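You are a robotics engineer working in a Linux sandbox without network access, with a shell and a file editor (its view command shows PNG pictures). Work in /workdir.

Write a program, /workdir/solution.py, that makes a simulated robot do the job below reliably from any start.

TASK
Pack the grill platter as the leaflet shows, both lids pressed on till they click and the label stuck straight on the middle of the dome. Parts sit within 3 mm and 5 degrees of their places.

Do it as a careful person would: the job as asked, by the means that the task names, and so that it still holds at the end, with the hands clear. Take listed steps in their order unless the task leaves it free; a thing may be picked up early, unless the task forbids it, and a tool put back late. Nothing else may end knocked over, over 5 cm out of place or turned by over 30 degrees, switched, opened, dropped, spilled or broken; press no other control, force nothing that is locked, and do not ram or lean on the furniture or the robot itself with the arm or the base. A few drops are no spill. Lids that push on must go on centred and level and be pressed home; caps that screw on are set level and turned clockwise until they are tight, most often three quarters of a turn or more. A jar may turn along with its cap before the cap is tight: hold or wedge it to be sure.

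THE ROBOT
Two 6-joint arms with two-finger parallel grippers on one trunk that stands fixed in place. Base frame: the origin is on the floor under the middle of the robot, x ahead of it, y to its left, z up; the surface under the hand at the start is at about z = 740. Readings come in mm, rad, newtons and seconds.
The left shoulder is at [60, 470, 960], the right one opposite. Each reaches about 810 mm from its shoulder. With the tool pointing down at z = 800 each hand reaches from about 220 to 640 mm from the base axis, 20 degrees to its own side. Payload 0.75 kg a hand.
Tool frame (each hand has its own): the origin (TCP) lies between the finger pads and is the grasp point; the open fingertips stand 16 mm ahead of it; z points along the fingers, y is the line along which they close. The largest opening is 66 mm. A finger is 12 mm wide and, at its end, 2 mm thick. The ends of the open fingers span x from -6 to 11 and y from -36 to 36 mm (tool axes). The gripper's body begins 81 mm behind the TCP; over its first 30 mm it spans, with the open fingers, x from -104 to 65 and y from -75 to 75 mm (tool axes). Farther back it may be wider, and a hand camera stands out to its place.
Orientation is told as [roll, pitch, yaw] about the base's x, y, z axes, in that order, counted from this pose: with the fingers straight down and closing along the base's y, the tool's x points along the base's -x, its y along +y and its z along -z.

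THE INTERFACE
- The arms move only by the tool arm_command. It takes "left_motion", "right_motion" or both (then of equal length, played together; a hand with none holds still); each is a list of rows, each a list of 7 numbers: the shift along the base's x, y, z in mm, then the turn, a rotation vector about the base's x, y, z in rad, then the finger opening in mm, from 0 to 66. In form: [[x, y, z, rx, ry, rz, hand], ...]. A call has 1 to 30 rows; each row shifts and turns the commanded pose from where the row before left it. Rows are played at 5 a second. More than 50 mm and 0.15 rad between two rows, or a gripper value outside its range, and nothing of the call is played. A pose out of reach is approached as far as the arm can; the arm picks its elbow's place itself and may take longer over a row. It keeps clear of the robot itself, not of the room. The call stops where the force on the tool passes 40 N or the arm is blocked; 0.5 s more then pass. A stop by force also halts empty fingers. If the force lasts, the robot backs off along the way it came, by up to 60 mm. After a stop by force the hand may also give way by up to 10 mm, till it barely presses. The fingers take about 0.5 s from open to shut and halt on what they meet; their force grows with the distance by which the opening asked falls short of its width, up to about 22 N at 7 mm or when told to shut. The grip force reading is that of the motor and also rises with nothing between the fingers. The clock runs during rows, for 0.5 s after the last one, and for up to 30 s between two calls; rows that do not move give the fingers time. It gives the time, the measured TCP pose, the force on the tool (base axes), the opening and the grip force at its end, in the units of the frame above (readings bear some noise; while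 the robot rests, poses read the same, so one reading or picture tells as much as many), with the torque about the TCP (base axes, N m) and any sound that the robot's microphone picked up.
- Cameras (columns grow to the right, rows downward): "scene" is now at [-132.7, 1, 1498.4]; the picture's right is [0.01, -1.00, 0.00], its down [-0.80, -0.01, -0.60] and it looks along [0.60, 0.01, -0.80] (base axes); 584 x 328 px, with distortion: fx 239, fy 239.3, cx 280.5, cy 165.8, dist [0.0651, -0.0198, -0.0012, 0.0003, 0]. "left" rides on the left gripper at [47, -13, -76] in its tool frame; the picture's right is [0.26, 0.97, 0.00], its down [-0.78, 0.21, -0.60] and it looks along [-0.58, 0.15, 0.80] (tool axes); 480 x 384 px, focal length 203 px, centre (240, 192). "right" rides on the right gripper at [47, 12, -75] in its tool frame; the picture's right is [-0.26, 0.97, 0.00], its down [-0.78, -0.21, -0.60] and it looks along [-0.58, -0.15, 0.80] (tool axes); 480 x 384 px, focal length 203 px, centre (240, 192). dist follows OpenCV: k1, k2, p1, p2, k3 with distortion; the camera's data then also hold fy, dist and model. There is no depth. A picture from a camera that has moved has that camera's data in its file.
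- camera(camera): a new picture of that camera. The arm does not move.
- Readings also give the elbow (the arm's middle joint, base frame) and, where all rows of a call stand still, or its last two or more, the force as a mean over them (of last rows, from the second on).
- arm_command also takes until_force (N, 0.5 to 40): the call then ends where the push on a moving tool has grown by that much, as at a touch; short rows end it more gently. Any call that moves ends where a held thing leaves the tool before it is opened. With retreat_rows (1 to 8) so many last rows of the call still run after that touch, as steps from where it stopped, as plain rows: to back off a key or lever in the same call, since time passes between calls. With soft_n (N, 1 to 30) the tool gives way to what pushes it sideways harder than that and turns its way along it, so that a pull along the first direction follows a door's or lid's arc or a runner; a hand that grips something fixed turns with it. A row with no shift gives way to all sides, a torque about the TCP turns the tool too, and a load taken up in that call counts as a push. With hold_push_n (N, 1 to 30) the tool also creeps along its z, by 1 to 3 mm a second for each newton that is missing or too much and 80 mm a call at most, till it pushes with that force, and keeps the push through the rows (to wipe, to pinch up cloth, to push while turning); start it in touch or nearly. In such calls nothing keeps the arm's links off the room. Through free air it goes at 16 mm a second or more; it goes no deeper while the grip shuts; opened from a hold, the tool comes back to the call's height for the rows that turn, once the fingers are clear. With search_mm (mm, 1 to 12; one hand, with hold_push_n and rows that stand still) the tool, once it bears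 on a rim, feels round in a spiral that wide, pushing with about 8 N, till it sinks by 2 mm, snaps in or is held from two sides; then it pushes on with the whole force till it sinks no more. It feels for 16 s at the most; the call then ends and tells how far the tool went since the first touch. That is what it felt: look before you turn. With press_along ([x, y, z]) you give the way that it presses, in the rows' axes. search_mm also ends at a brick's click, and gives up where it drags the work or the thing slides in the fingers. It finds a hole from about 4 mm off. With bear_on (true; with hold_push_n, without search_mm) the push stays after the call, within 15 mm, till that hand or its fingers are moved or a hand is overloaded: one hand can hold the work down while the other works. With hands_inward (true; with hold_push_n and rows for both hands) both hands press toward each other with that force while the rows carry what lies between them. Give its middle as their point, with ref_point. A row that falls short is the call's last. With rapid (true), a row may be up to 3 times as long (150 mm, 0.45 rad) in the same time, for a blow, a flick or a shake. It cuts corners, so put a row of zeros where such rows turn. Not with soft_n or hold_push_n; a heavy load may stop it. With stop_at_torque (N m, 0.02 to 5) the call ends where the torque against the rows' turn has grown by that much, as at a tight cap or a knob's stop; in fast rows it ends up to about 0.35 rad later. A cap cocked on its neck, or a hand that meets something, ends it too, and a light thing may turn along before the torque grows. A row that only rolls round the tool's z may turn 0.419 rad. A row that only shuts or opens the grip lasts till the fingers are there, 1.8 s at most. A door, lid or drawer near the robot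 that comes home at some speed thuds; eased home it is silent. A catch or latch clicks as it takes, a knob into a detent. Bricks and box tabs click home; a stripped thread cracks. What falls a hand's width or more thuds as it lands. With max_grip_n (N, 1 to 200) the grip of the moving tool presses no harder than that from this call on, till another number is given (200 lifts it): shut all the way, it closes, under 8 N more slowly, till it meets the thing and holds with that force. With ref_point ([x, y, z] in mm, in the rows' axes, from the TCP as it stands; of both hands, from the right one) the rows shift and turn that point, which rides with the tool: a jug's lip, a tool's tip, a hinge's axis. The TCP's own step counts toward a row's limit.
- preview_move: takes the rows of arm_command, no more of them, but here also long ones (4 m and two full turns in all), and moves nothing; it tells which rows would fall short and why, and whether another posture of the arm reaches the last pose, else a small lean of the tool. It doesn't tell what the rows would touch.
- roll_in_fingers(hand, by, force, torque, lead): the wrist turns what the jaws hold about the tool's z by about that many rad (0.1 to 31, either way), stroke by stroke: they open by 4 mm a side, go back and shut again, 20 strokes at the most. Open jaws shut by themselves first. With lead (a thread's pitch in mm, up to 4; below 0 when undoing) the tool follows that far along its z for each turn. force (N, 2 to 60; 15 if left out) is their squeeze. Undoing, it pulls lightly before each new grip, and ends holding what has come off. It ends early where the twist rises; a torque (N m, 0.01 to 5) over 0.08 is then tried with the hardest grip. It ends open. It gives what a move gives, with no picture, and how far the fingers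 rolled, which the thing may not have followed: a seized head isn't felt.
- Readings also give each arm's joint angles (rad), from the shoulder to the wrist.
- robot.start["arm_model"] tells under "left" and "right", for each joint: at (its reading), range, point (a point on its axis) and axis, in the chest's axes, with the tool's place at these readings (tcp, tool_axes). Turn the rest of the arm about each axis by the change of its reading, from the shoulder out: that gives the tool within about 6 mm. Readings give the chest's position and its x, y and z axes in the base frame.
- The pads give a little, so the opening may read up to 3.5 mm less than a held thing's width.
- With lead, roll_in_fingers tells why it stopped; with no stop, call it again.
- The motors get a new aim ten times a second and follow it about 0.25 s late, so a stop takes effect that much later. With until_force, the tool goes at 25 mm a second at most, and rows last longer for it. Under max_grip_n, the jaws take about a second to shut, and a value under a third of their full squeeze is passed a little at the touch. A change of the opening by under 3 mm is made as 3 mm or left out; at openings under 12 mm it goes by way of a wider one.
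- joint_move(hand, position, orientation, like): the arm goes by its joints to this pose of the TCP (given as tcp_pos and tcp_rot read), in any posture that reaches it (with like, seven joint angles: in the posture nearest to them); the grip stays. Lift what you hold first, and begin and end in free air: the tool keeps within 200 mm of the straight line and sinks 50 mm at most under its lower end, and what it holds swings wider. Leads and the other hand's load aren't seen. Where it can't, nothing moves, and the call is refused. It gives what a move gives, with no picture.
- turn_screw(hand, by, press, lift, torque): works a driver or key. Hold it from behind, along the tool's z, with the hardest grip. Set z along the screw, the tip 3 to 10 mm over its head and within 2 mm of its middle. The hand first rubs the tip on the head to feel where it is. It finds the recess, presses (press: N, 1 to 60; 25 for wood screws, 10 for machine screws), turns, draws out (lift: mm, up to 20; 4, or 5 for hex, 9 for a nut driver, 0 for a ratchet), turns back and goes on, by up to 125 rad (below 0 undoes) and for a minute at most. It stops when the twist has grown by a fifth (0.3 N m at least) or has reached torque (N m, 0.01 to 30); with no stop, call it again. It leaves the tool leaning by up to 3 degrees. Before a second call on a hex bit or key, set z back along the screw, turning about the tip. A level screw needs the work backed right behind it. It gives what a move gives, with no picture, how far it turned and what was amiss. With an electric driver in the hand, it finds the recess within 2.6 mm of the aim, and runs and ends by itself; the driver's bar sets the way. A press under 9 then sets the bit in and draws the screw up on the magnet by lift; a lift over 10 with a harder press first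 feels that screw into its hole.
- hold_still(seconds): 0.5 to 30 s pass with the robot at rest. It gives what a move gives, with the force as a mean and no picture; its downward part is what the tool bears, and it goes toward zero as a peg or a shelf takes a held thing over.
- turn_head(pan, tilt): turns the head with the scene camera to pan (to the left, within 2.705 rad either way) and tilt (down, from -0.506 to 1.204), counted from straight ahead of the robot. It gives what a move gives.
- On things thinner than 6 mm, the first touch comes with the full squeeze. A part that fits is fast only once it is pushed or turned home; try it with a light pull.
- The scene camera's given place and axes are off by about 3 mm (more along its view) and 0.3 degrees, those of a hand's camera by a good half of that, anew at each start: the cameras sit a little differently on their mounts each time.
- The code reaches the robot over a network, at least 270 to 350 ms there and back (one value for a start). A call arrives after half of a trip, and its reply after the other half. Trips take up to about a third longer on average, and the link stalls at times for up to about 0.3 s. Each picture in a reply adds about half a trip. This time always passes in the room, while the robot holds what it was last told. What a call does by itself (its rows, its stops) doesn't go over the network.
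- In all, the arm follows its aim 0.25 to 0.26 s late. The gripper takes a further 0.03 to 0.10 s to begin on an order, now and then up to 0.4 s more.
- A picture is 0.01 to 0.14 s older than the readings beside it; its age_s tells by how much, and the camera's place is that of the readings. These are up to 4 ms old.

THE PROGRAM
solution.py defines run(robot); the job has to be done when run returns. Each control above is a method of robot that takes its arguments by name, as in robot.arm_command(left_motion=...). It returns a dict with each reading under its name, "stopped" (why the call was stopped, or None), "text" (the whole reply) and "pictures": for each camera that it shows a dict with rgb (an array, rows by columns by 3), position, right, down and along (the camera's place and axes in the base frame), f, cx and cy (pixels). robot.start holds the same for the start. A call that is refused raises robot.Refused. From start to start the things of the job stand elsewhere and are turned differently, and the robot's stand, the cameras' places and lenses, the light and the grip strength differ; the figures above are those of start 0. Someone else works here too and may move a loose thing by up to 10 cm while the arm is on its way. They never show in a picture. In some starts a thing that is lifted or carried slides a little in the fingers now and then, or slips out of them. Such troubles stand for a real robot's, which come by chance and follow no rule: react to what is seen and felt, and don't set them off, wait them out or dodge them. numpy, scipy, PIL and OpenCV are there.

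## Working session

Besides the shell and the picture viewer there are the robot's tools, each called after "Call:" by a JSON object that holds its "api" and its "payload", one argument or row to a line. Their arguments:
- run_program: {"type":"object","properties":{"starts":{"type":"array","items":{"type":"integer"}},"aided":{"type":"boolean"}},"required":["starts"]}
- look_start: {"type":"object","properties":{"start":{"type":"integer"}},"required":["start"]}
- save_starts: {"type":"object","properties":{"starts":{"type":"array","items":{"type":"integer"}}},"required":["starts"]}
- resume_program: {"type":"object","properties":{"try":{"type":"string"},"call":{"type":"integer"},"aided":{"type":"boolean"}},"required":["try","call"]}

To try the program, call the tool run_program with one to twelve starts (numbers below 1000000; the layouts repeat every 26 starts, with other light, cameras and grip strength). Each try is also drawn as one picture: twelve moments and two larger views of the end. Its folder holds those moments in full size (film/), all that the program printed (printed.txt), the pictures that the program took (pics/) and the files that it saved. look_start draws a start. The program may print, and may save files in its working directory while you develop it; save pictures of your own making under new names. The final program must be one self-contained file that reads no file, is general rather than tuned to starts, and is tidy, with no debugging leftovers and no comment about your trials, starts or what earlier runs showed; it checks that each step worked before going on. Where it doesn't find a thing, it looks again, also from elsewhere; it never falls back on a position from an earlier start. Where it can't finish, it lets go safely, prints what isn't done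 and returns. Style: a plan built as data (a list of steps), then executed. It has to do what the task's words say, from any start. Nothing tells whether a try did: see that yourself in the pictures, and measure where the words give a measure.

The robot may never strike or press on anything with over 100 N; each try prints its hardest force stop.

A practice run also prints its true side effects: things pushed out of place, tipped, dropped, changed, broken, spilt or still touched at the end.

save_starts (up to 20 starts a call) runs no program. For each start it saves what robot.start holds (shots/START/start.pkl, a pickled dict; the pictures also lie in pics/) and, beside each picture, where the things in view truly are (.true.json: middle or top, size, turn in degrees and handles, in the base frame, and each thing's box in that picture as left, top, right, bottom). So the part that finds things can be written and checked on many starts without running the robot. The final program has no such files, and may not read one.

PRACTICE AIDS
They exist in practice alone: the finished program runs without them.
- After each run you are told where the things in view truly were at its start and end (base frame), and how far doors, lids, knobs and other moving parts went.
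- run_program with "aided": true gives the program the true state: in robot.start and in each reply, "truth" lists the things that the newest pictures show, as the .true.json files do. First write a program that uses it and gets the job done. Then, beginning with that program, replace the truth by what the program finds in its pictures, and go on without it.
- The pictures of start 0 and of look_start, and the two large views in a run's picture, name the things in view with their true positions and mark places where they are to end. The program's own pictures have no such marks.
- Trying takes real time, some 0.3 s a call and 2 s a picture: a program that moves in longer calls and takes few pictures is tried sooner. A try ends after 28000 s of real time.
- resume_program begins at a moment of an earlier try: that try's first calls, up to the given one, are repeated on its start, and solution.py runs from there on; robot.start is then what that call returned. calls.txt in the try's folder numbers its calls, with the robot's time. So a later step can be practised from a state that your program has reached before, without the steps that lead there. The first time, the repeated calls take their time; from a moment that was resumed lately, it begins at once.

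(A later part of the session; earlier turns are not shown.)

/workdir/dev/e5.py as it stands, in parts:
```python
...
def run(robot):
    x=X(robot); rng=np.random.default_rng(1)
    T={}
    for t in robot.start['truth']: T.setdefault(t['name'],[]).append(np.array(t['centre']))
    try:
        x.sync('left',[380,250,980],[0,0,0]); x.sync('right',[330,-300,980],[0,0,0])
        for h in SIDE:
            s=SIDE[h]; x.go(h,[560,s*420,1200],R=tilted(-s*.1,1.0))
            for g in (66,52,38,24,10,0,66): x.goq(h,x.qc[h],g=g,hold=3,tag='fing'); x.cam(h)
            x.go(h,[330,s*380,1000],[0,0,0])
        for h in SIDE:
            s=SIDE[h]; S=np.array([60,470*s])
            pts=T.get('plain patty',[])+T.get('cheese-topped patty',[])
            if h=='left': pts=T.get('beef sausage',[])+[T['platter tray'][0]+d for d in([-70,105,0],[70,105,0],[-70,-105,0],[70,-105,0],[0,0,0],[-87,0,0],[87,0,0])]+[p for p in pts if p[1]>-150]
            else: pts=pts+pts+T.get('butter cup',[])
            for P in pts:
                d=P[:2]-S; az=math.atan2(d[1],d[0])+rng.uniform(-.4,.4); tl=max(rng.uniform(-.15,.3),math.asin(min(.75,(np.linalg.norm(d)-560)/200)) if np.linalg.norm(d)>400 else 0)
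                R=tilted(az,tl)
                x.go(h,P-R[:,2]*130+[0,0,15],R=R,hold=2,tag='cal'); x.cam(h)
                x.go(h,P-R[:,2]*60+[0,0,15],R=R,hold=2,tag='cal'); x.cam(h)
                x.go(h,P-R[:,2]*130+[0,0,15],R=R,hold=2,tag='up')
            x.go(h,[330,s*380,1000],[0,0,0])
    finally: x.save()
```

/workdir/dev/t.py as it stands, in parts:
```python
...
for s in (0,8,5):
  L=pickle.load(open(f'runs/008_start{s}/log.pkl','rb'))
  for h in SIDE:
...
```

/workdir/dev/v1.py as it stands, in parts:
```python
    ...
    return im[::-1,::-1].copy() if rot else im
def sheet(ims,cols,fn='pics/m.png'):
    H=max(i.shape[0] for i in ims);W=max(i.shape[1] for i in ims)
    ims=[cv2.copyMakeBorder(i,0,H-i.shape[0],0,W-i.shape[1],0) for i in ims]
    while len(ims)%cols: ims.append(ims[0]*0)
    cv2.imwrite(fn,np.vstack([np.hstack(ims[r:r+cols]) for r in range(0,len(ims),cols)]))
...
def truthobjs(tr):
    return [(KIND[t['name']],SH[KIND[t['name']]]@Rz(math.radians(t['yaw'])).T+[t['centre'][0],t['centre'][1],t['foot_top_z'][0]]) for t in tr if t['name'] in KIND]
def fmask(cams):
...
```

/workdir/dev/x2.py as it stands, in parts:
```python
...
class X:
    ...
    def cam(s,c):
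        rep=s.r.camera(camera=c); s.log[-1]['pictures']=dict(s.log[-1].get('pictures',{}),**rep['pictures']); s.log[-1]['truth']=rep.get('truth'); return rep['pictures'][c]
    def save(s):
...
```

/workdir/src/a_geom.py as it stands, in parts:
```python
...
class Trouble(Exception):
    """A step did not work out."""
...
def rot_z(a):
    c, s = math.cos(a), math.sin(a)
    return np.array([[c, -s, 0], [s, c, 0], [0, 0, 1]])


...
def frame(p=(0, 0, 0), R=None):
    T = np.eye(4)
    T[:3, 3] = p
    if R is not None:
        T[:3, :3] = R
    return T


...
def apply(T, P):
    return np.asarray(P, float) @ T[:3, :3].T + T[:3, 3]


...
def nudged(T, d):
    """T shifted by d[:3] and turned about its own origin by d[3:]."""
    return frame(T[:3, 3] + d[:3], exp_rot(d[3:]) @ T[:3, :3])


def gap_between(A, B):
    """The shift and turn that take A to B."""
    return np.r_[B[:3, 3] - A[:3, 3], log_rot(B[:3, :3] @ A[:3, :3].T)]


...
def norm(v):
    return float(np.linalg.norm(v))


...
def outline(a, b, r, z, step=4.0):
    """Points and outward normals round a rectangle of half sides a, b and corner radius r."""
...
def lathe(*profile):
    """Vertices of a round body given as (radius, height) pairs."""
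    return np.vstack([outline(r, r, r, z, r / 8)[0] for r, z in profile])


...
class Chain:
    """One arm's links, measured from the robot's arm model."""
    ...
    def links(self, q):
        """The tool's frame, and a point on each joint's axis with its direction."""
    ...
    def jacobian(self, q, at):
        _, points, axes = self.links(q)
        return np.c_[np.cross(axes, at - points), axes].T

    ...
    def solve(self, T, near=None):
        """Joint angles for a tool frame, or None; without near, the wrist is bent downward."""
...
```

```bash
cd /workdir; cat > src/b_arm.py <<'E'


# ---------------------------------------------------------------- the arms

class Link:
    """The robot's controls, with its newest readings and the sounds it has heard."""

    def __init__(self, robot):
        self.robot = robot
        self.readings = robot.start
        self.sounds = []

    def call(self, control, **arguments):
        reply = getattr(self.robot, control)(**arguments)
        if "t" in reply:
            self.readings = reply
        self.sounds += [line for line in reply["text"].lower().splitlines() if "sound" in line or "heard" in line]
        return reply

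    def picture(self, camera):
        return self.call("camera", camera=camera)["pictures"][camera]


class Arm:
    """Drives one arm in joint space, allowing for the sag and the friction of its soft joints."""

    def __init__(self, link, name, belief):
        start = link.robot.start
        self.link, self.name, self.belief = link, name, belief
        self.chain = Chain(start["arm_model"][name], start["chest position"])
        self.opening = 66.0
        self.held = None
        self.read()
        self.forget_aim()
        along_lens = np.array([[start["pictures"][name][k][i] for k in ("right", "down", "along")] for i in range(3)])
        u, _, vt = np.linalg.svd(along_lens)
        self.lens = inv(self.chain.tool(self.q)) @ frame(start["pictures"][name]["position"], u @ vt)
        self.offset = belief.add(np.radians([1.0, 1.0, 1.0, 2.5, 2.5, 4.0]))
        self.wobble = belief.add(WOBBLE)
        self.mount = belief.add([2.0, 2.0, 2.5, 0.004, 0.004, 0.004])
        self.seen_at = self.q

    def reading(self, what):
        return np.array(self.link.readings[f"{self.name}_{what}"], float)

    def read(self):
        rough = np.delete(self.reading("joint angles"), 2)
        axes = Rotation.from_euler("xyz", self.reading("tcp_rot")).as_matrix() @ POINTING_DOWN
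        fine = self.chain.solve(frame(self.reading("tcp_pos"), axes), rough)
        self.q = fine if fine is not None and np.abs(fine - rough).max() < 0.03 else rough
        self.gap = float(self.reading("finger_gap"))

    def give(self, q):
        """How far each joint's aim leads it: a part for its weight and a part for its friction."""
        tool, points, axes = self.chain.links(q)
        lever = np.cross(tool[:3, 3] - 110 * tool[:3, 2] - points, axes)[:, 2] / 1000
        sag = -lever * [0, 0.048, 0.028, 0, 0, 0]
        play = np.array([0.0035, 0.0065, 0.006, 0.003, 0.004, 0.003]) + np.abs(lever) * [0, 0.024, 0, 0, 0, 0]
        return sag, play

    def forget_aim(self):
        self.aim = self.q + self.give(self.q)[0]
        self.heading = np.zeros(6)
        self.trust = np.zeros(6)

    def error(self, q):
        """What the joints truly stand at beyond their readings q."""
        x = self.belief.x
        return x[self.offset] + x[self.wobble] * fading(q - self.seen_at)

    @property
    def pose(self):
        return self.chain.tool(self.q + self.error(self.q))

    @property
    def camera(self):
        return self.pose @ nudged(self.lens, self.belief.x[self.mount])

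    def joints_for(self, T, near=None):
        q = self.chain.solve(T, near)
        if q is None:
            raise Trouble(f"the {self.name} hand can't reach {np.round(T[:3, 3])}")
        return q - self.error(q - self.belief.x[self.offset])

    def rows_between(self, a, b, pace):
        count = 1
        while True:
            poses = [self.chain.tool(a + (b - a) * k / count) for k in range(count + 1)]
            rows = [gap_between(p, n) for p, n in zip(poses, poses[1:])]
            over = max(max(norm(r[:3]) / pace, norm(r[3:]) / min(0.13, pace / 250)) for r in rows)
            if over <= 1:
                return rows
            count = max(count + 1, int(count * over))

    def send(self, rows, **options):
        rows = [[float(v) for v in row] + [float(self.opening)] for row in rows]
        for k in range(0, len(rows), 30):
            reply = self.link.call("arm_command", **{f"{self.name}_motion": rows[k:k + 30]}, **options)
            self.read()
            if reply["stopped"] or "out of reach" in reply["text"]:
                self.forget_aim()
                return reply["stopped"] or "out of reach"
        return None

    def drive(self, path, pace=40, rest=1):
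        """Takes the joint readings through the given angles."""
        start, at = self.q, self.q
        sag, play = self.give(start)
        extra = np.clip(self.aim - start - sag - self.heading * play, -0.02, 0.02) * np.abs(self.heading)
        rows, run = [], np.zeros(6)
        for q in path:
            sag, play = self.give(q)
            moves = np.abs(q - at) > 0.001
            way = np.where(moves, np.sign(q - at), self.heading)
            turning = moves & (way != self.heading)
            if np.abs((way - self.heading) * play)[turning].max(initial=0) > 0.015 and np.abs(q - at).max() > 0.02:
                slack = self.aim + turning * (way - self.heading) * play * 0.8
                rows += self.rows_between(self.aim, slack, 45)
                self.aim = slack
            run = np.where(turning, 0, run) + np.abs(q - at) * moves
            at = np.where(moves, q, at)
            aim = np.where(moves, q + sag + way * play + extra * np.exp(-np.abs(q - start) / 0.08), self.aim)
            rows += self.rows_between(self.aim, aim, pace if len(path) > 1 or np.abs(q - start).max() > 0.02 else 45)
            self.aim, self.heading = aim, way
        stop = self.send(rows + [np.zeros(6)] * rest)
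        if stop:
            raise Trouble(f"the {self.name} arm was stopped: {stop}")
        sag, play = self.give(self.q)
        sure = (run > 0.08) & (np.abs(self.q - path[-1]) < 0.06)
        self.aim = self.aim + sure * (1 - self.trust) * (self.q + sag + self.heading * play - self.aim)
        self.trust = np.where(sure, np.minimum(0.85, self.trust + 0.5), self.trust)

    def line_to(self, *targets, pace=30, rest=1):
        """Moves the tool along straight lines through the given frames."""
        path, T, q = [], self.pose, self.q
        for target in targets:
            d = gap_between(T, target)
            count = int(max(norm(d[:3]) / pace, norm(d[3:]) * 250 / pace)) + 1
            for k in range(1, count + 1):
                q = self.joints_for(nudged(T, d * k / count), q)
                path.append(q)
            T = target
        self.drive(path, pace * 1.5 if pace < 30 else 45, rest)

    def settle_at(self, T, within=0.8, tries=5):
        """Corrects the tool's place in small steps; gives the distance that is left."""
        for _ in range(tries):
            d = gap_between(self.pose, T)
            if norm(d[:3]) < within and norm(d[3:]) < 0.02:
                break
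            self.drive([self.q + 0.9 * (self.joints_for(T, self.q) - self.q)])
        return norm(gap_between(self.pose, T)[:3])

    def grip(self, opening, force=None, rows=1):
        self.opening = float(np.clip(opening, 0, 66))
        self.send([np.zeros(6)] * rows, **({} if force is None else {"max_grip_n": force}))


WOBBLE = np.radians([0.15, 0.2, 0.25, 0.35, 0.35, 0.4])


def fading(joint_travel):
    """How much of the joints' passing error is left after they have travelled so far."""
    return math.exp(-norm(joint_travel) / 0.8)


class Belief:
    """A Gaussian over the arms' errors and the places of the things."""

    def __init__(self):
        self.x = np.zeros(0)
        self.cov = np.zeros((0, 0))

    def add(self, spread):
        part = slice(len(self.x), len(self.x) + len(spread))
        self.x = np.r_[self.x, np.zeros(len(spread))]
        self.cov = np.pad(self.cov, (0, len(spread)))
        self.reset(part, spread)
        return part

    def reset(self, part, spread):
        self.x[part] = 0
        self.cov[part, :] = self.cov[:, part] = 0
        self.cov[part, part] = np.diag(np.square(spread))

    def loosen(self, part, spread, keep=1.0):
        self.x[part] *= keep
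        self.cov[part, :] *= keep
        self.cov[:, part] *= keep
        self.cov[part, part] += np.diag(np.square(spread))

    def spread(self, part):
        return np.sqrt(np.diag(self.cov)[part])
E
cat > src/c_things.py <<'E'


# ---------------------------------------------------------------- the things

def sausage_body():
    rings = []
    for x, r in ((43, 12), (47, 11.3), (50, 9.7), (53, 6.6), (54.5, 3.4), (55, 0.5)):
        ring = outline(r, r, r, 0, r / 4)[0]
        rings += [np.c_[np.full(len(ring), k * x), ring[:, 0], np.maximum(ring[:, 1] + 11, 0)] for k in (1, -1)]
    return np.vstack(rings)


TRAY_FLOOR = 3.0
ROUND_POCKETS = [(x, y) for x in (-105.0, 105.0) for y in (-70.0, 0.0, 70.0)]
LONG_POCKETS = [(0.0, y) for y in (87.0, -87.0, 51.0, -51.0)]


def tray_walls():
    """Edges of the tray's upright faces, which look darker than its level ones.

    Gives points, the way each face looks, and +1 where the face rises from the edge, -1 where it hangs.
    """
    walls = [((0, 0), 147, 107, 8, TRAY_FLOOR, -1, 1), ((0, 0), 151.7, 111.8, 9, 26, -1, -1)]
    for centre, inner in [(c, 28.1) for c in ROUND_POCKETS] + [((0, 0), 22.6)]:
        outer = inner + 4.4
        walls += [(centre, inner, inner, inner, TRAY_FLOOR, -1, 1), (centre, inner, inner, inner, 7.3, -1, -1),
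                  (centre, outer, outer, outer, 8, 1, -1), (centre, outer, outer, outer, TRAY_FLOOR, 1, 1)]
    for centre in LONG_POCKETS:
        walls += [(centre, 58.7, 13.6, 5, TRAY_FLOOR, -1, 1), (centre, 58.7, 13.6, 5, 10.4, -1, -1)]
    parts = []
    for centre, a, b, r, z, facing, rises in walls:
        points, normals = outline(a, b, r, z, 5)
        parts.append(np.c_[points + [*centre, 0], normals * facing, np.full(len(points), rises)])
    parts = np.vstack(parts)
    return parts[:, :3], parts[:, 3:6], parts[:, 6]


TRAY_WALLS = tray_walls()
PATTY = lathe((23.5, 0), (25.3, 3), (25.8, 9), (25.3, 15), (23.5, 18))

# Each kind: its convex body (origin under its middle) and the colour that sets it off.
KINDS = {
    "tray": (np.vstack([outline(159.8, 119.6, 20, 23.7, 3)[0], outline(159.8, 119.6, 20, 19, 3)[0],
                        outline(156, 116, 17, 26, 3)[0], outline(149, 109, 10, 0, 3)[0]]), "dark"),
    "plain patty": (PATTY, "red"),
    "cheese patty": (np.vstack([PATTY, lathe((20, 20))]), "red"),
    "sausage": (sausage_body(), "red"),
    "butter cup": (lathe((20, 0), (24.5, 31), (24.5, 32)), "yellow"),
    "cup lid": (lathe((28, 0), (28, 10), (27, 11)), "green"),
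    "dispenser": (box(-50, 50, -50, 50, 0, 75), "dark"),
}
BUTTER = lathe((22.3, 30.5))

# A finger, as two convex pieces, when shut; and its three edges that stand out in the hand's picture.
FINGER = (np.array([[9, 0, 16], [-3, 0, 16], [8, 2, 16], [-2, 2, 16], [-26, 4, -53], [-30, 30, -75],
                    [16, 0, -40], [18, 24, -40]], float),
          np.array([[26, 18, -42], [24, 4, -40], [34, 7, -56], [30, 24, -50], [-21, 6, -56], [-15, 5, -78],
                    [32, 6, -73], [20, 28, -73], [-30, 30, -78]], float))
FINGER_EDGES = (((-1.8, 0.2, 16.1), (-21.7, 5.6, -40.1), 24), ((-1, 0.1, 16.7), (7, 0.2, 16.9), 6),
                ((8.2, 2.8, 16.0), (14.6, 15.6, -14.8), 16))

RESTING = np.array([1, 1, 0.02, 0.0002, 0.0002, 0.012])


class Thing:
    """Something on the table or in a hand; its frame is kept in the axes of whatever carries it."""

    def __init__(self, kind, belief):
        self.kind, self.belief = kind, belief
        self.body, self.colour = KINDS[kind]
        self.part = belief.add(np.ones(6))
        self.base = self.holder = None
        self.packed = False

    def put(self, T, spread, holder=None):
        self.base, self.holder = T, holder
        self.belief.reset(self.part, spread)

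    @property
    def local(self):
        return nudged(self.base, self.belief.x[self.part])

    @property
    def pose(self):
        return self.local if self.holder is None else self.holder.pose @ self.local

    @property
    def place(self):
        return self.pose[:3, 3]
E
cat > src/d_vision.py <<'E'


# ---------------------------------------------------------------- pictures

def sample(image, uv, mode=cv2.INTER_LINEAR, outside=0):
    uv = np.asarray(uv, np.float32)
    flat = uv.reshape(-1, 1, 2) if uv.ndim != 3 else uv
    if flat.size == 0:
        return np.zeros(uv.shape[:-1] + image.shape[2:], image.dtype)
    parts = [cv2.remap(image, flat[k:k + 30000], None, mode, borderValue=outside) for k in range(0, len(flat), 30000)]
    return np.concatenate(parts).reshape(uv.shape[:-1] + image.shape[2:])


class View:
    """A picture, its camera, and maps of the colours that the things are told by."""

    def __init__(self, picture, pose=None):
        self.focus = np.array([picture["f"], picture.get("fy", picture["f"])], float)
        self.centre = np.array([picture["cx"], picture["cy"]], float)
        self.lens = picture.get("dist")
        axes = np.array([picture["right"], picture["down"], picture["along"]], float).T
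        self.pose = frame(picture["position"], axes) if pose is None else pose
        rgb = picture["rgb"].astype(np.float32)
        self.size = np.array(rgb.shape[1::-1])
        pixels = rgb.reshape(-1, 3)[::7]
        grey = pixels[(pixels.min(1) > 70) & (pixels.max(1) < 245) & (pixels.max(1) < 1.5 * pixels.min(1))]
        cast = np.median(grey / grey.mean(1, keepdims=True), 0) if len(grey) > 200 else np.ones(3, np.float32)
        self.rgb = rgb / cast
        r, g, b = cv2.split(cv2.GaussianBlur(self.rgb, (0, 0), 0.6))
        light = (r + g + b) / 3
        level = light + 50
        self.maps = {
            "red": np.clip((r - np.minimum(g, b)) / level * 4 - 0.2, 0, 1),
            "yellow": np.clip((np.minimum(r, g) - b) / level * 6 - 0.15, 0, 1),
            "green": np.clip((g - np.maximum(r, b)) / level * 6 - 0.15, 0, 1),
            "dark": np.clip((140 - light) / 100, 0, 1),
            "shade": -np.log(light + 8) * 1.5,
            "light": light / 100,
        }
        self.hidden = np.zeros(rgb.shape[:2], np.uint8)

    def project(self, P):
        X = (P - self.pose[:3, 3]) @ self.pose[:3, :3]
        xy = X[..., :2] / np.maximum(X[..., 2:], 1)
        if self.lens is not None:
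            k1, k2, p1, p2, k3 = self.lens
            x, y = xy[..., :1], xy[..., 1:]
            r2 = np.minimum(x * x + y * y, 2.6)
            xy = xy * (1 + r2 * (k1 + r2 * (k2 + r2 * k3))) + np.concatenate(
                [2 * p1 * x * y + p2 * (r2 + 2 * x * x), 2 * p2 * x * y + p1 * (r2 + 2 * y * y)], -1)
        return self.centre + self.focus * xy, X[..., 2]

    def within(self, uv, margin=2):
        return np.all((uv >= margin) & (uv <= self.size - 1 - margin), -1)

    def cover(self, mask, vertices, value=1):
        """Paints a convex body's shape into a mask."""
        uv, depth = self.project(vertices)
        if (depth > 3).sum() > 2:
            hull = cv2.convexHull(np.clip(uv[depth > 3] * 4, -20000, 20000).astype(np.int32))
            cv2.fillConvexPoly(mask, hull, value, shift=2)

    def silhouette(self, vertices, step=3.0):
        """Points along a convex body's outline, with the outward normals in the picture."""
        uv, depth = self.project(vertices)
        ahead = depth > 15
        if ahead.sum() < 3:
            return np.zeros((0, 3)), np.zeros((0, 2))
        vertices, uv, depth = vertices[ahead], uv[ahead], depth[ahead]
        a = cv2.convexHull(uv.astype(np.float32), returnPoints=False)[:, 0]
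        b = np.roll(a, -1)
        side = uv[b] - uv[a]
        length = np.linalg.norm(side, axis=1) + 1e-9
        ends = np.r_[0, np.cumsum(length)]
        along = np.arange(step / 2, ends[-1], step)
        k = np.searchsorted(ends, along) - 1
        t = (along - ends[k]) / length[k]
        t = t * depth[a[k]] / (t * depth[a[k]] + (1 - t) * depth[b[k]])
        points = vertices[a[k]] + (vertices[b[k]] - vertices[a[k]]) * t[:, None]
        normals = np.c_[side[k, 1], -side[k, 0]] / length[k, None]
        if ((uv[a[k]] - uv.mean(0)) * normals).sum() < 0:
            normals = -normals
        whole = ahead.all() | (np.linalg.norm(vertices[b[k]] - vertices[a[k]], axis=1) < 12)
        return points[whole], normals[whole]

    def across(self, points, tangents, toward):
        """Normals in the picture of lines through points, on the side of the given directions."""
        uv = self.project(points)[0]
        d = self.project(points + 0.2 * tangents)[0] - uv
        n = np.c_[d[:, 1], -d[:, 0]] / (np.linalg.norm(d, axis=1, keepdims=True) + 1e-9)
        reach = ((self.project(points + toward)[0] - uv) * n).sum(1)
        return n * np.sign(reach)[:, None], np.abs(reach)

    def find_edges(self, colour, points, normals, span, hidden, least=0.15):
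        """Looks along each normal for the place where a colour ends.

        Gives the pixels, which points could be looked at, and which of them showed an edge.
        """
        uv = self.project(points)[0]
        t = np.arange(-span - 1.5, span + 1.6, 0.5)
        line = uv[:, None] + normals[:, None] * t[None, :, None]
        values = sample(self.maps[colour], line)
        blocked = (sample(hidden, line, cv2.INTER_NEAREST, 1) > 0) | ~self.within(line, 1)
        fall = np.where(blocked[:, :-4] | blocked[:, 4:], 0, values[:, :-4] - values[:, 4:])
        t = t[2:-2]
        k = np.clip((fall * (1 - 0.5 * (t / (span + 1)) ** 2)).argmax(1), 1, len(t) - 2)
        a, b, c = (fall[np.arange(len(uv)), k + j] for j in (-1, 0, 1))
        offset = t[k] + 0.5 * np.clip(0.5 * (a - c) / np.minimum(a - 2 * b + c, -1e-6), -1, 1)
        middle = len(t) // 2 + 2
        open_ = ~blocked[:, middle - 3:middle + 4].any(1)
        return uv + normals * offset[:, None], open_, open_ & (b > least) & (a > 0) & (c > 0)


def grown(mask, by):
    return cv2.dilate(mask, np.ones((2 * by + 1, 2 * by + 1), np.uint8))


def finger_pieces(gap):
    return [(piece + [0, gap / 2, 0]) * [1, k, 1] for piece in FINGER for k in (1, -1)]


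def thing_edges(view, thing, span):
    """The edges that a thing should show, in groups of (colour, points, normals, share of full weight)."""
    T = thing.pose
    if thing.kind == "butter cup":
        return [("yellow", *view.silhouette(apply(T, BUTTER)), 1)]
    groups = [(thing.colour, *view.silhouette(apply(T, thing.body)), 2 if thing.kind == "tray" else 1)]
    if thing.kind == "tray" and span <= 4:
        points, facing, rises = TRAY_WALLS
        sight = apply(inv(T), view.pose[:3, 3]) - points
        sight /= np.linalg.norm(sight, axis=1, keepdims=True)
        at_rim = points + sight * ((26 - points[:, 2]) / np.maximum(sight[:, 2], 0.01))[:, None]
        shows = ((sight * facing).sum(1) > 0.15) & (
            (points[:, 2] > 20) | (np.abs(at_rim[:, :2]) < [150, 110]).all(1))
        points, facing, rises = apply(T, points[shows]), facing[shows] @ T[:3, :3].T, rises[shows]
        normals, width = view.across(points, np.cross(facing, UP), -UP * rises[:, None])
        groups.append(("shade", points[width > 0.25], normals[width > 0.25], 4))
    return groups


def finger_edges(view, arm):
    T, groups = arm.pose, []
    for k in (1, -1):
        for a, b, count in FINGER_EDGES:
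            a, b = ((np.array(v) + [0, arm.gap / 2, 0]) * [1, k, 1] for v in (a, b))
            points = apply(T, a + (b - a) * np.linspace(0.08, 0.9, count)[:, None])
            inside = apply(T, [0, k * (arm.gap / 2 + 4), -10])
            groups.append((points, -view.across(points, np.tile(T[:3, :3] @ (b - a), (count, 1)) / 20,
                                                (inside - points) * 0.05)[0]))
    return [("dark", np.vstack([g[0] for g in groups]), np.vstack([g[1] for g in groups]), 2)]


class Fit:
    """Fits the believed world to one picture of a hand's camera, by the things' edges."""

    def __init__(self, arm, view, things, others=()):
        self.arm, self.view, self.belief = arm, view, arm.belief
        self.things, self.others = things, others
        self.prior = self.belief.x.copy()
        self.certainty = np.linalg.inv(self.belief.cov)
        self.information = self.certainty
        self.support = {}

    def mask_for(self, thing):
        """Where the fingers, the other arm and nearer things hide a thing."""
        eye = self.view.pose[:3, 3]
        mask = np.zeros_like(self.view.hidden)
        for other in [*self.things, *self.others]:
            if other is not thing and other.kind not in ("tray", "dome") and (
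                    thing.kind == "tray" or norm(other.place - eye) < norm(thing.place - eye)):
                self.view.cover(mask, apply(other.pose, other.body))
        return grown(mask, 3) | self.view.hidden

    def measure(self, thing, span):
        view, found, looked = self.view, [], 0
        if thing is None:
            groups, hidden = finger_edges(view, self.arm), np.zeros_like(view.hidden)
        else:
            groups = thing_edges(view, thing, span)
            groups = [(c, P[k], n[k], share) for c, P, n, share in groups
                      for k in [view.within(view.project(P)[0]) & (view.project(P)[1] > 15)] if k.sum() > 3]
            hidden = self.mask_for(thing) if groups else None
        carrier = self.arm.pose if thing is None else thing.pose
        for colour, points, normals, share in groups:
            pixels, open_, seen = view.find_edges(colour, points, normals, span, hidden)
            looked += open_.sum()
            if seen.sum() > 3:
                found.append((apply(inv(carrier), points[seen]), normals[seen], pixels[seen], share))
        return found, looked

    def residuals(self, thing, local, normals, pixels):
        """How far the edges lie from the model, and how that changes with the belief."""
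        arm, view = self.arm, self.view
        tool, eye, axes = arm.pose, view.pose[:3, 3], view.pose[:3, :3]
        carrier = tool if thing is None else thing.pose
        points = apply(carrier, local)
        uv, depth = view.project(points)
        pull = np.c_[normals * view.focus, -(normals * (uv - view.centre)).sum(1)] @ axes.T / depth[:, None]

        def by_motion(about, R=np.eye(3)):
            return np.c_[pull @ R, np.cross(points - about, pull) @ R]

        J = np.zeros((len(points), len(self.prior)))
        J[:, arm.mount] = -by_motion(eye, tool[:3, :3])
        holder = arm if thing is None else thing.holder
        if thing is not None:
            J[:, thing.part] = by_motion(carrier[:3, 3], np.eye(3) if holder is None else holder.pose[:3, :3])
        for mover, sign in ((arm, -1), (holder, 1)):
            if mover is not None and holder is not arm:
                by_joints = sign * by_motion(eye) @ mover.chain.jacobian(mover.q + mover.error(mover.q), eye)
                J[:, mover.offset] += by_joints
                J[:, mover.wobble] += by_joints
        return ((pixels - uv) * normals).sum(1), J

    def refine(self, subjects, spans):
        for span in spans:
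            self.view.pose = self.arm.camera
            measured = [(thing, *self.measure(thing, span)) for thing in subjects]
            scale = max(span / 4, 0.6)
            for _ in range(3):
                H, b = self.certainty.copy(), self.certainty @ (self.prior - self.belief.x)
                for thing, found, looked in measured:
                    agreeing = 0
                    for local, normals, pixels, share in found:
                        r, J = self.residuals(thing, local, normals, pixels)
                        w = min(1, 20 * share / len(r)) / (scale ** 2 + (r - np.clip(np.median(r), -0.7, 0.7)) ** 2)
                        # All of an outline's edges may lie a little too far out or in.
                        common, total = J.T @ w, w.sum() + 1 / 0.4 ** 2
                        H += J.T @ (J * w[:, None]) - np.outer(common, common) / total
                        b += J.T @ (w * r) - common * (w @ r) / total
                        agreeing += int((np.abs(r) < 1.6).sum())
                    self.support[thing] = (agreeing, int(looked))
                self.belief.x += np.linalg.solve(H, b)
                self.information = H
                self.view.pose = self.arm.camera

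    def agrees(self, thing, least=12, share=0.55):
        agreeing, looked = self.support.get(thing, (0, 0))
        return agreeing >= least and agreeing >= share * looked

    def undo(self):
        self.belief.x = self.prior.copy()
        self.information = self.certainty
        self.view.pose = self.arm.camera

    def keep(self):
        self.belief.cov = np.linalg.inv(self.information)
E
cat > dev/off.py <<'E'
import pickle,glob,sys,time
for f in sorted(glob.glob('/workdir/src/[a-z]_*.py')): exec(compile(open(f).read(),f,'exec'))
np.set_printoptions(precision=1,suppress=True,linewidth=190,formatter={'float':lambda v:'%5.1f'%v})
KN={'platter tray':'tray','cheese-topped patty':'cheese patty','beef sausage':'sausage','clear dome lid':'dome','platter label':'label'}
def tpose(t): return frame([t['centre'][0],t['centre'][1],t['foot_top_z'][0]],rot_z(math.radians(t['yaw'])))
def sheet(ims,cols,fn='pics/m.png'):
    ims=list(ims);H=max(i.shape[0] for i in ims);W=max(i.shape[1] for i in ims)
    ims=[cv2.copyMakeBorder(i,0,H-i.shape[0],0,W-i.shape[1],0) for i in ims]
    while len(ims)%cols: ims.append(ims[0]*0)
    cv2.imwrite(fn,np.vstack([np.hstack(ims[r:r+cols]) for r in range(0,len(ims),cols)]))
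def draw(view,Ps,sc=1.5,gamma=.7,rot=True,text=''):
    im=(255*np.clip(view.rgb[...,::-1]/255.,0,1)**gamma).astype(np.uint8); im=cv2.resize(im,None,fx=sc,fy=sc,interpolation=cv2.INTER_CUBIC)
    for P,col in Ps:
        uv,d=view.project(P)
        for u in uv[d>5]:
            u=(u+.5)*sc-.5
            if 0<=u[0]<im.shape[1]-1 and 0<=u[1]<im.shape[0]-1: im[int(u[1]+.5),int(u[0]+.5)]=col
    im=im[::-1,::-1].copy() if rot else im
    cv2.putText(im,text,(3,14),0,.5,(0,255,255)); return im
class FakeRobot:
    class Refused(Exception): pass
    def __init__(s,start): s.start=start
E
cat > dev/t3.py <<'E'
exec(open('dev/off.py').read())
s=int(sys.argv[1]); L=pickle.load(open(f'runs/008_start{s}/log.pkl','rb'))
link=Link(FakeRobot(L[0])); B=Belief(); arms={h:Arm(link,h,B) for h in('left','right')}
things=[]
for t in L[0]['truth']:
    k=KN.get(t['name'],t['name'])
    if k in KINDS: th=Thing(k,B); th.put(tpose(t),RESTING*.5); th.truth=tpose(t); things.append(th)
lab=[t for t in L[0]['truth'] if 'label' in t['name']][0]; d=Thing('dispenser',B); T=tpose(lab)@frame([0,50,-75]); d.put(T,RESTING)
first={}; ims=[]
for i,l in enumerate(L):
    if i and l['tag']!='cal': continue
    for h in l['pictures']:
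        if h=='scene': continue
        link.readings=l; a=arms[h]; a.read(); k=fading(a.q-a.seen_at); B.loosen(a.wobble,WOBBLE*math.sqrt(1-k*k)+1e-5,k); a.seen_at=a.q
        t0=time.time(); v=View(l['pictures'][h],a.camera)
        if i==0:
            f=Fit(a,v,[]); f.refine([None],(14,9,5,3,2)); f.keep(); print(h,'mount',B.x[a.mount][:3],f.support)
        for p in finger_pieces(a.gap): v.cover(v.hidden,apply(a.pose,p))
        v.hidden=grown(v.hidden,3)
        before=a.pose; f=Fit(a,v,things,[d]); f.refine(things,(30,20,12,7,4,2.5,2) if i==0 else (7,4,2.5,2)); f.keep()
        g=gap_between(before,a.pose)
        if len(sys.argv)>2 or i%4==0: print(i,h[0],'jump',g[:3],np.degrees(g[3:]),'off',np.degrees(B.x[a.offset]),'wob',np.degrees(B.x[a.wobble]),'%.1fs'%(time.time()-t0),[f'{th.kind[:2]}{f.support[th][0]}/{f.support[th][1]}' for th in things if f.support[th][1]>5 and not f.agrees(th)])
        first.setdefault(h,[]).append(g)
for h in first: g=np.array(first[h][2:]); print(h,'rms jump',np.sqrt((g**2).mean(0))*[1,1,1,57,57,57],'mount',B.x[arms[h].mount][:3])
print([np.round(gap_between(t.truth,t.pose)[:2],1).tolist() for t in things])
E
python3 dev/t3.py 0; python3 dev/t3.py 8 | tail -4;  python3 dev/t3.py 5 | tail -4
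```

```text
right mount [ -0.7   2.6  -2.0] {None: (90, 92)}
0 r jump [ -1.3   9.6   1.0] [  1.8  -2.2   2.5] off [  1.2  -0.6   0.7  -0.6  -2.9  -1.2] wob [  0.0  -0.0   0.0  -0.0  -0.1  -0.0] 0.2s []
left mount [ -0.0  -1.2   1.3] {None: (42, 92)}
0 l jump [  1.0   1.0   0.3] [ -0.5   0.5  -4.0] off [ -0.5   0.1  -0.1   0.6   0.1  -4.5] wob [ -0.0   0.0  -0.0   0.0   0.0  -0.0] 0.2s []
24 l jump [ -0.8  -0.8  -0.2] [ -0.0   0.2   0.1] off [ -0.4   0.0   0.0   0.7  -0.2  -4.6] wob [  0.1   0.1  -0.0   0.1  -0.0   0.0] 0.1s ['sa8/9']
28 l jump [ -0.5   0.2  -0.3] [ -0.0   0.0  -0.1] off [ -0.4  -0.1   0.0   0.7  -0.0  -4.6] wob [  0.0  -0.0   0.1  -0.0  -0.2  -0.1] 0.1s []
36 l jump [ -0.3  -0.0  -0.1] [ -0.0   0.1  -0.1] off [ -0.3  -0.1   0.0   0.6  -0.0  -4.5] wob [  0.0   0.0   0.1   0.0  -0.1  -0.1] 0.1s []
40 l jump [ -0.1  -0.8  -0.9] [  0.0  -0.1   0.0] off [ -0.3  -0.1   0.1   0.6  -0.1  -4.5] wob [  0.2   0.1  -0.0  -0.1  -0.1   0.3] 0.1s ['sa8/9']
48 l jump [  0.2  -0.4  -0.4] [  0.2  -0.1   0.1] off [ -0.3  -0.0   0.1   0.6  -0.1  -4.5] wob [  0.1   0.1  -0.0  -0.1   0.0   0.2] 0.1s ['sa45/92']
52 l jump [ -0.5   0.3   0.4] [ -0.1   0.2  -0.0] off [ -0.3  -0.1   0.1   0.6  -0.1  -4.5] wob [ -0.0  -0.1   0.0   0.1   0.2  -0.1] 0.0s []
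60 l jump [ -0.7  -0.5   0.0] [ -0.0  -0.2   0.0] off [ -0.3  -0.1   0.2   0.6  -0.2  -4.4] wob [  0.1  -0.1   0.1  -0.1  -0.1   0.2] 0.1s []
64 l jump [ -0.8  -0.0   0.5] [  0.0   0.1  -0.1] off [ -0.3  -0.1   0.1   0.6  -0.1  -4.4] wob [  0.1  -0.1  -0.0   0.1   0.1   0.1] 0.1s ['pl8/8']
68 r jump [ -0.0   0.2  -1.3] [ -0.0  -0.0   0.0] off [  1.3  -1.0   1.5  -0.6  -3.6  -1.2] wob [  0.0   0.1   0.1  -0.0  -0.2  -0.0] 0.1s []
76 r jump [ -0.0  -1.9  -0.9] [ -0.4  -0.3  -0.2] off [  1.5  -1.1   1.6  -0.8  -3.6  -1.0] wob [  0.0  -0.1   0.4  -0.3  -0.1   0.2] 0.1s []
80 r jump [  0.2  -0.3  -0.8] [  0.1   0.1   0.0] off [  1.4  -1.1   1.7  -0.7  -3.6  -1.1] wob [ -0.1  -0.1   0.5   0.0  -0.3  -0.1] 0.1s []
88 r jump [  0.1   1.0   0.9] [ -0.0  -0.0   0.1] off [  1.3  -1.1   1.6  -0.7  -3.6  -1.2] wob [  0.1   0.1  -0.3  -0.0   0.2  -0.0] 0.1s []
92 r jump [ -0.2   0.5  -0.1] [ -0.1   0.1  -0.0] off [  1.4  -1.1   1.6  -0.7  -3.5  -1.2] wob [  0.2   0.2  -0.3   0.1   0.3   0.1] 0.1s []
100 r jump [ -0.7   0.1   1.1] [  0.2   0.0  -0.1] off [  1.4  -1.1   1.6  -0.7  -3.4  -1.2] wob [ -0.0  -0.2   0.1   0.1   0.1   0.0] 0.1s []
104 r jump [  0.2  -1.7  -1.7] [ -0.3  -0.1  -0.1] off [  1.3  -1.0   1.5  -0.8  -3.4  -1.2] wob [ -0.2  -0.3   0.6  -0.5  -0.0   0.0] 0.1s []
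right rms jump [  0.3   1.1   0.9   0.2   0.1   0.1] mount [ -0.1   2.9  -1.3]
left rms jump [  0.5   0.6   0.5   0.1   0.1   0.1] mount [ -0.2  -1.1   2.2]
[[0.6, 0.5], [0.3, -0.6], [-0.2, -0.5], [0.2, -0.1], [-0.4, -0.3], [0.0, 0.2], [0.5, 0.1], [-0.3, 0.6], [-0.1, 0.0], [0.4, 0.7], [-0.2, 0.1], [1.9, 0.1], [0.0, -0.1]]
92 r jump [ -0.3  -0.4   0.4] [ -0.0   0.1  -0.1] off [ -0.2   0.3  -0.3  -0.2   0.6  -2.8] wob [ -0.0  -0.1   0.1   0.1   0.1   0.1] 0.1s []
right rms jump [  0.3   0.4   0.5   0.1   0.1   0.1] mount [  3.4   1.3  -2.9]
left rms jump [  0.5   1.1   0.8   0.1   0.1   0.1] mount [  4.1  -2.7  -5.4]
[[0.3, 0.6], [0.2, -0.5], [0.0, -0.1], [-0.2, -0.4], [-0.5, -0.2], [-0.6, -0.1], [-1.0, 0.0], [1.0, 1.2], [0.5, 0.1], [0.8, 0.4], [0.3, 0.6], [1.4, -0.6], [-0.1, -0.4]]
104 r jump [ -0.2  -0.4  -0.5] [ -0.1  -0.0   0.0] off [  0.1  -0.4   0.5   0.4  -0.9  -1.1] wob [ -0.1  -0.1   0.2  -0.1  -0.1  -0.1] 0.1s []
right rms jump [  0.4   0.4   0.5   0.1   0.1   0.1] mount [ -0.9  -2.3   3.3]
left rms jump [  0.5   1.5   1.0   0.2   0.1   0.1] mount [ -0.9   0.8   0.1]
[[0.6, 0.3], [0.4, -0.3], [-0.2, -0.3], [0.0, 0.1], [-0.6, -0.1], [-0.4, 0.6], [-1.0, -0.6], [0.9, 1.0], [-0.0, 0.4], [1.1, 1.1], [0.1, 0.6], [1.9, -0.7], [0.8, -0.8]]
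```

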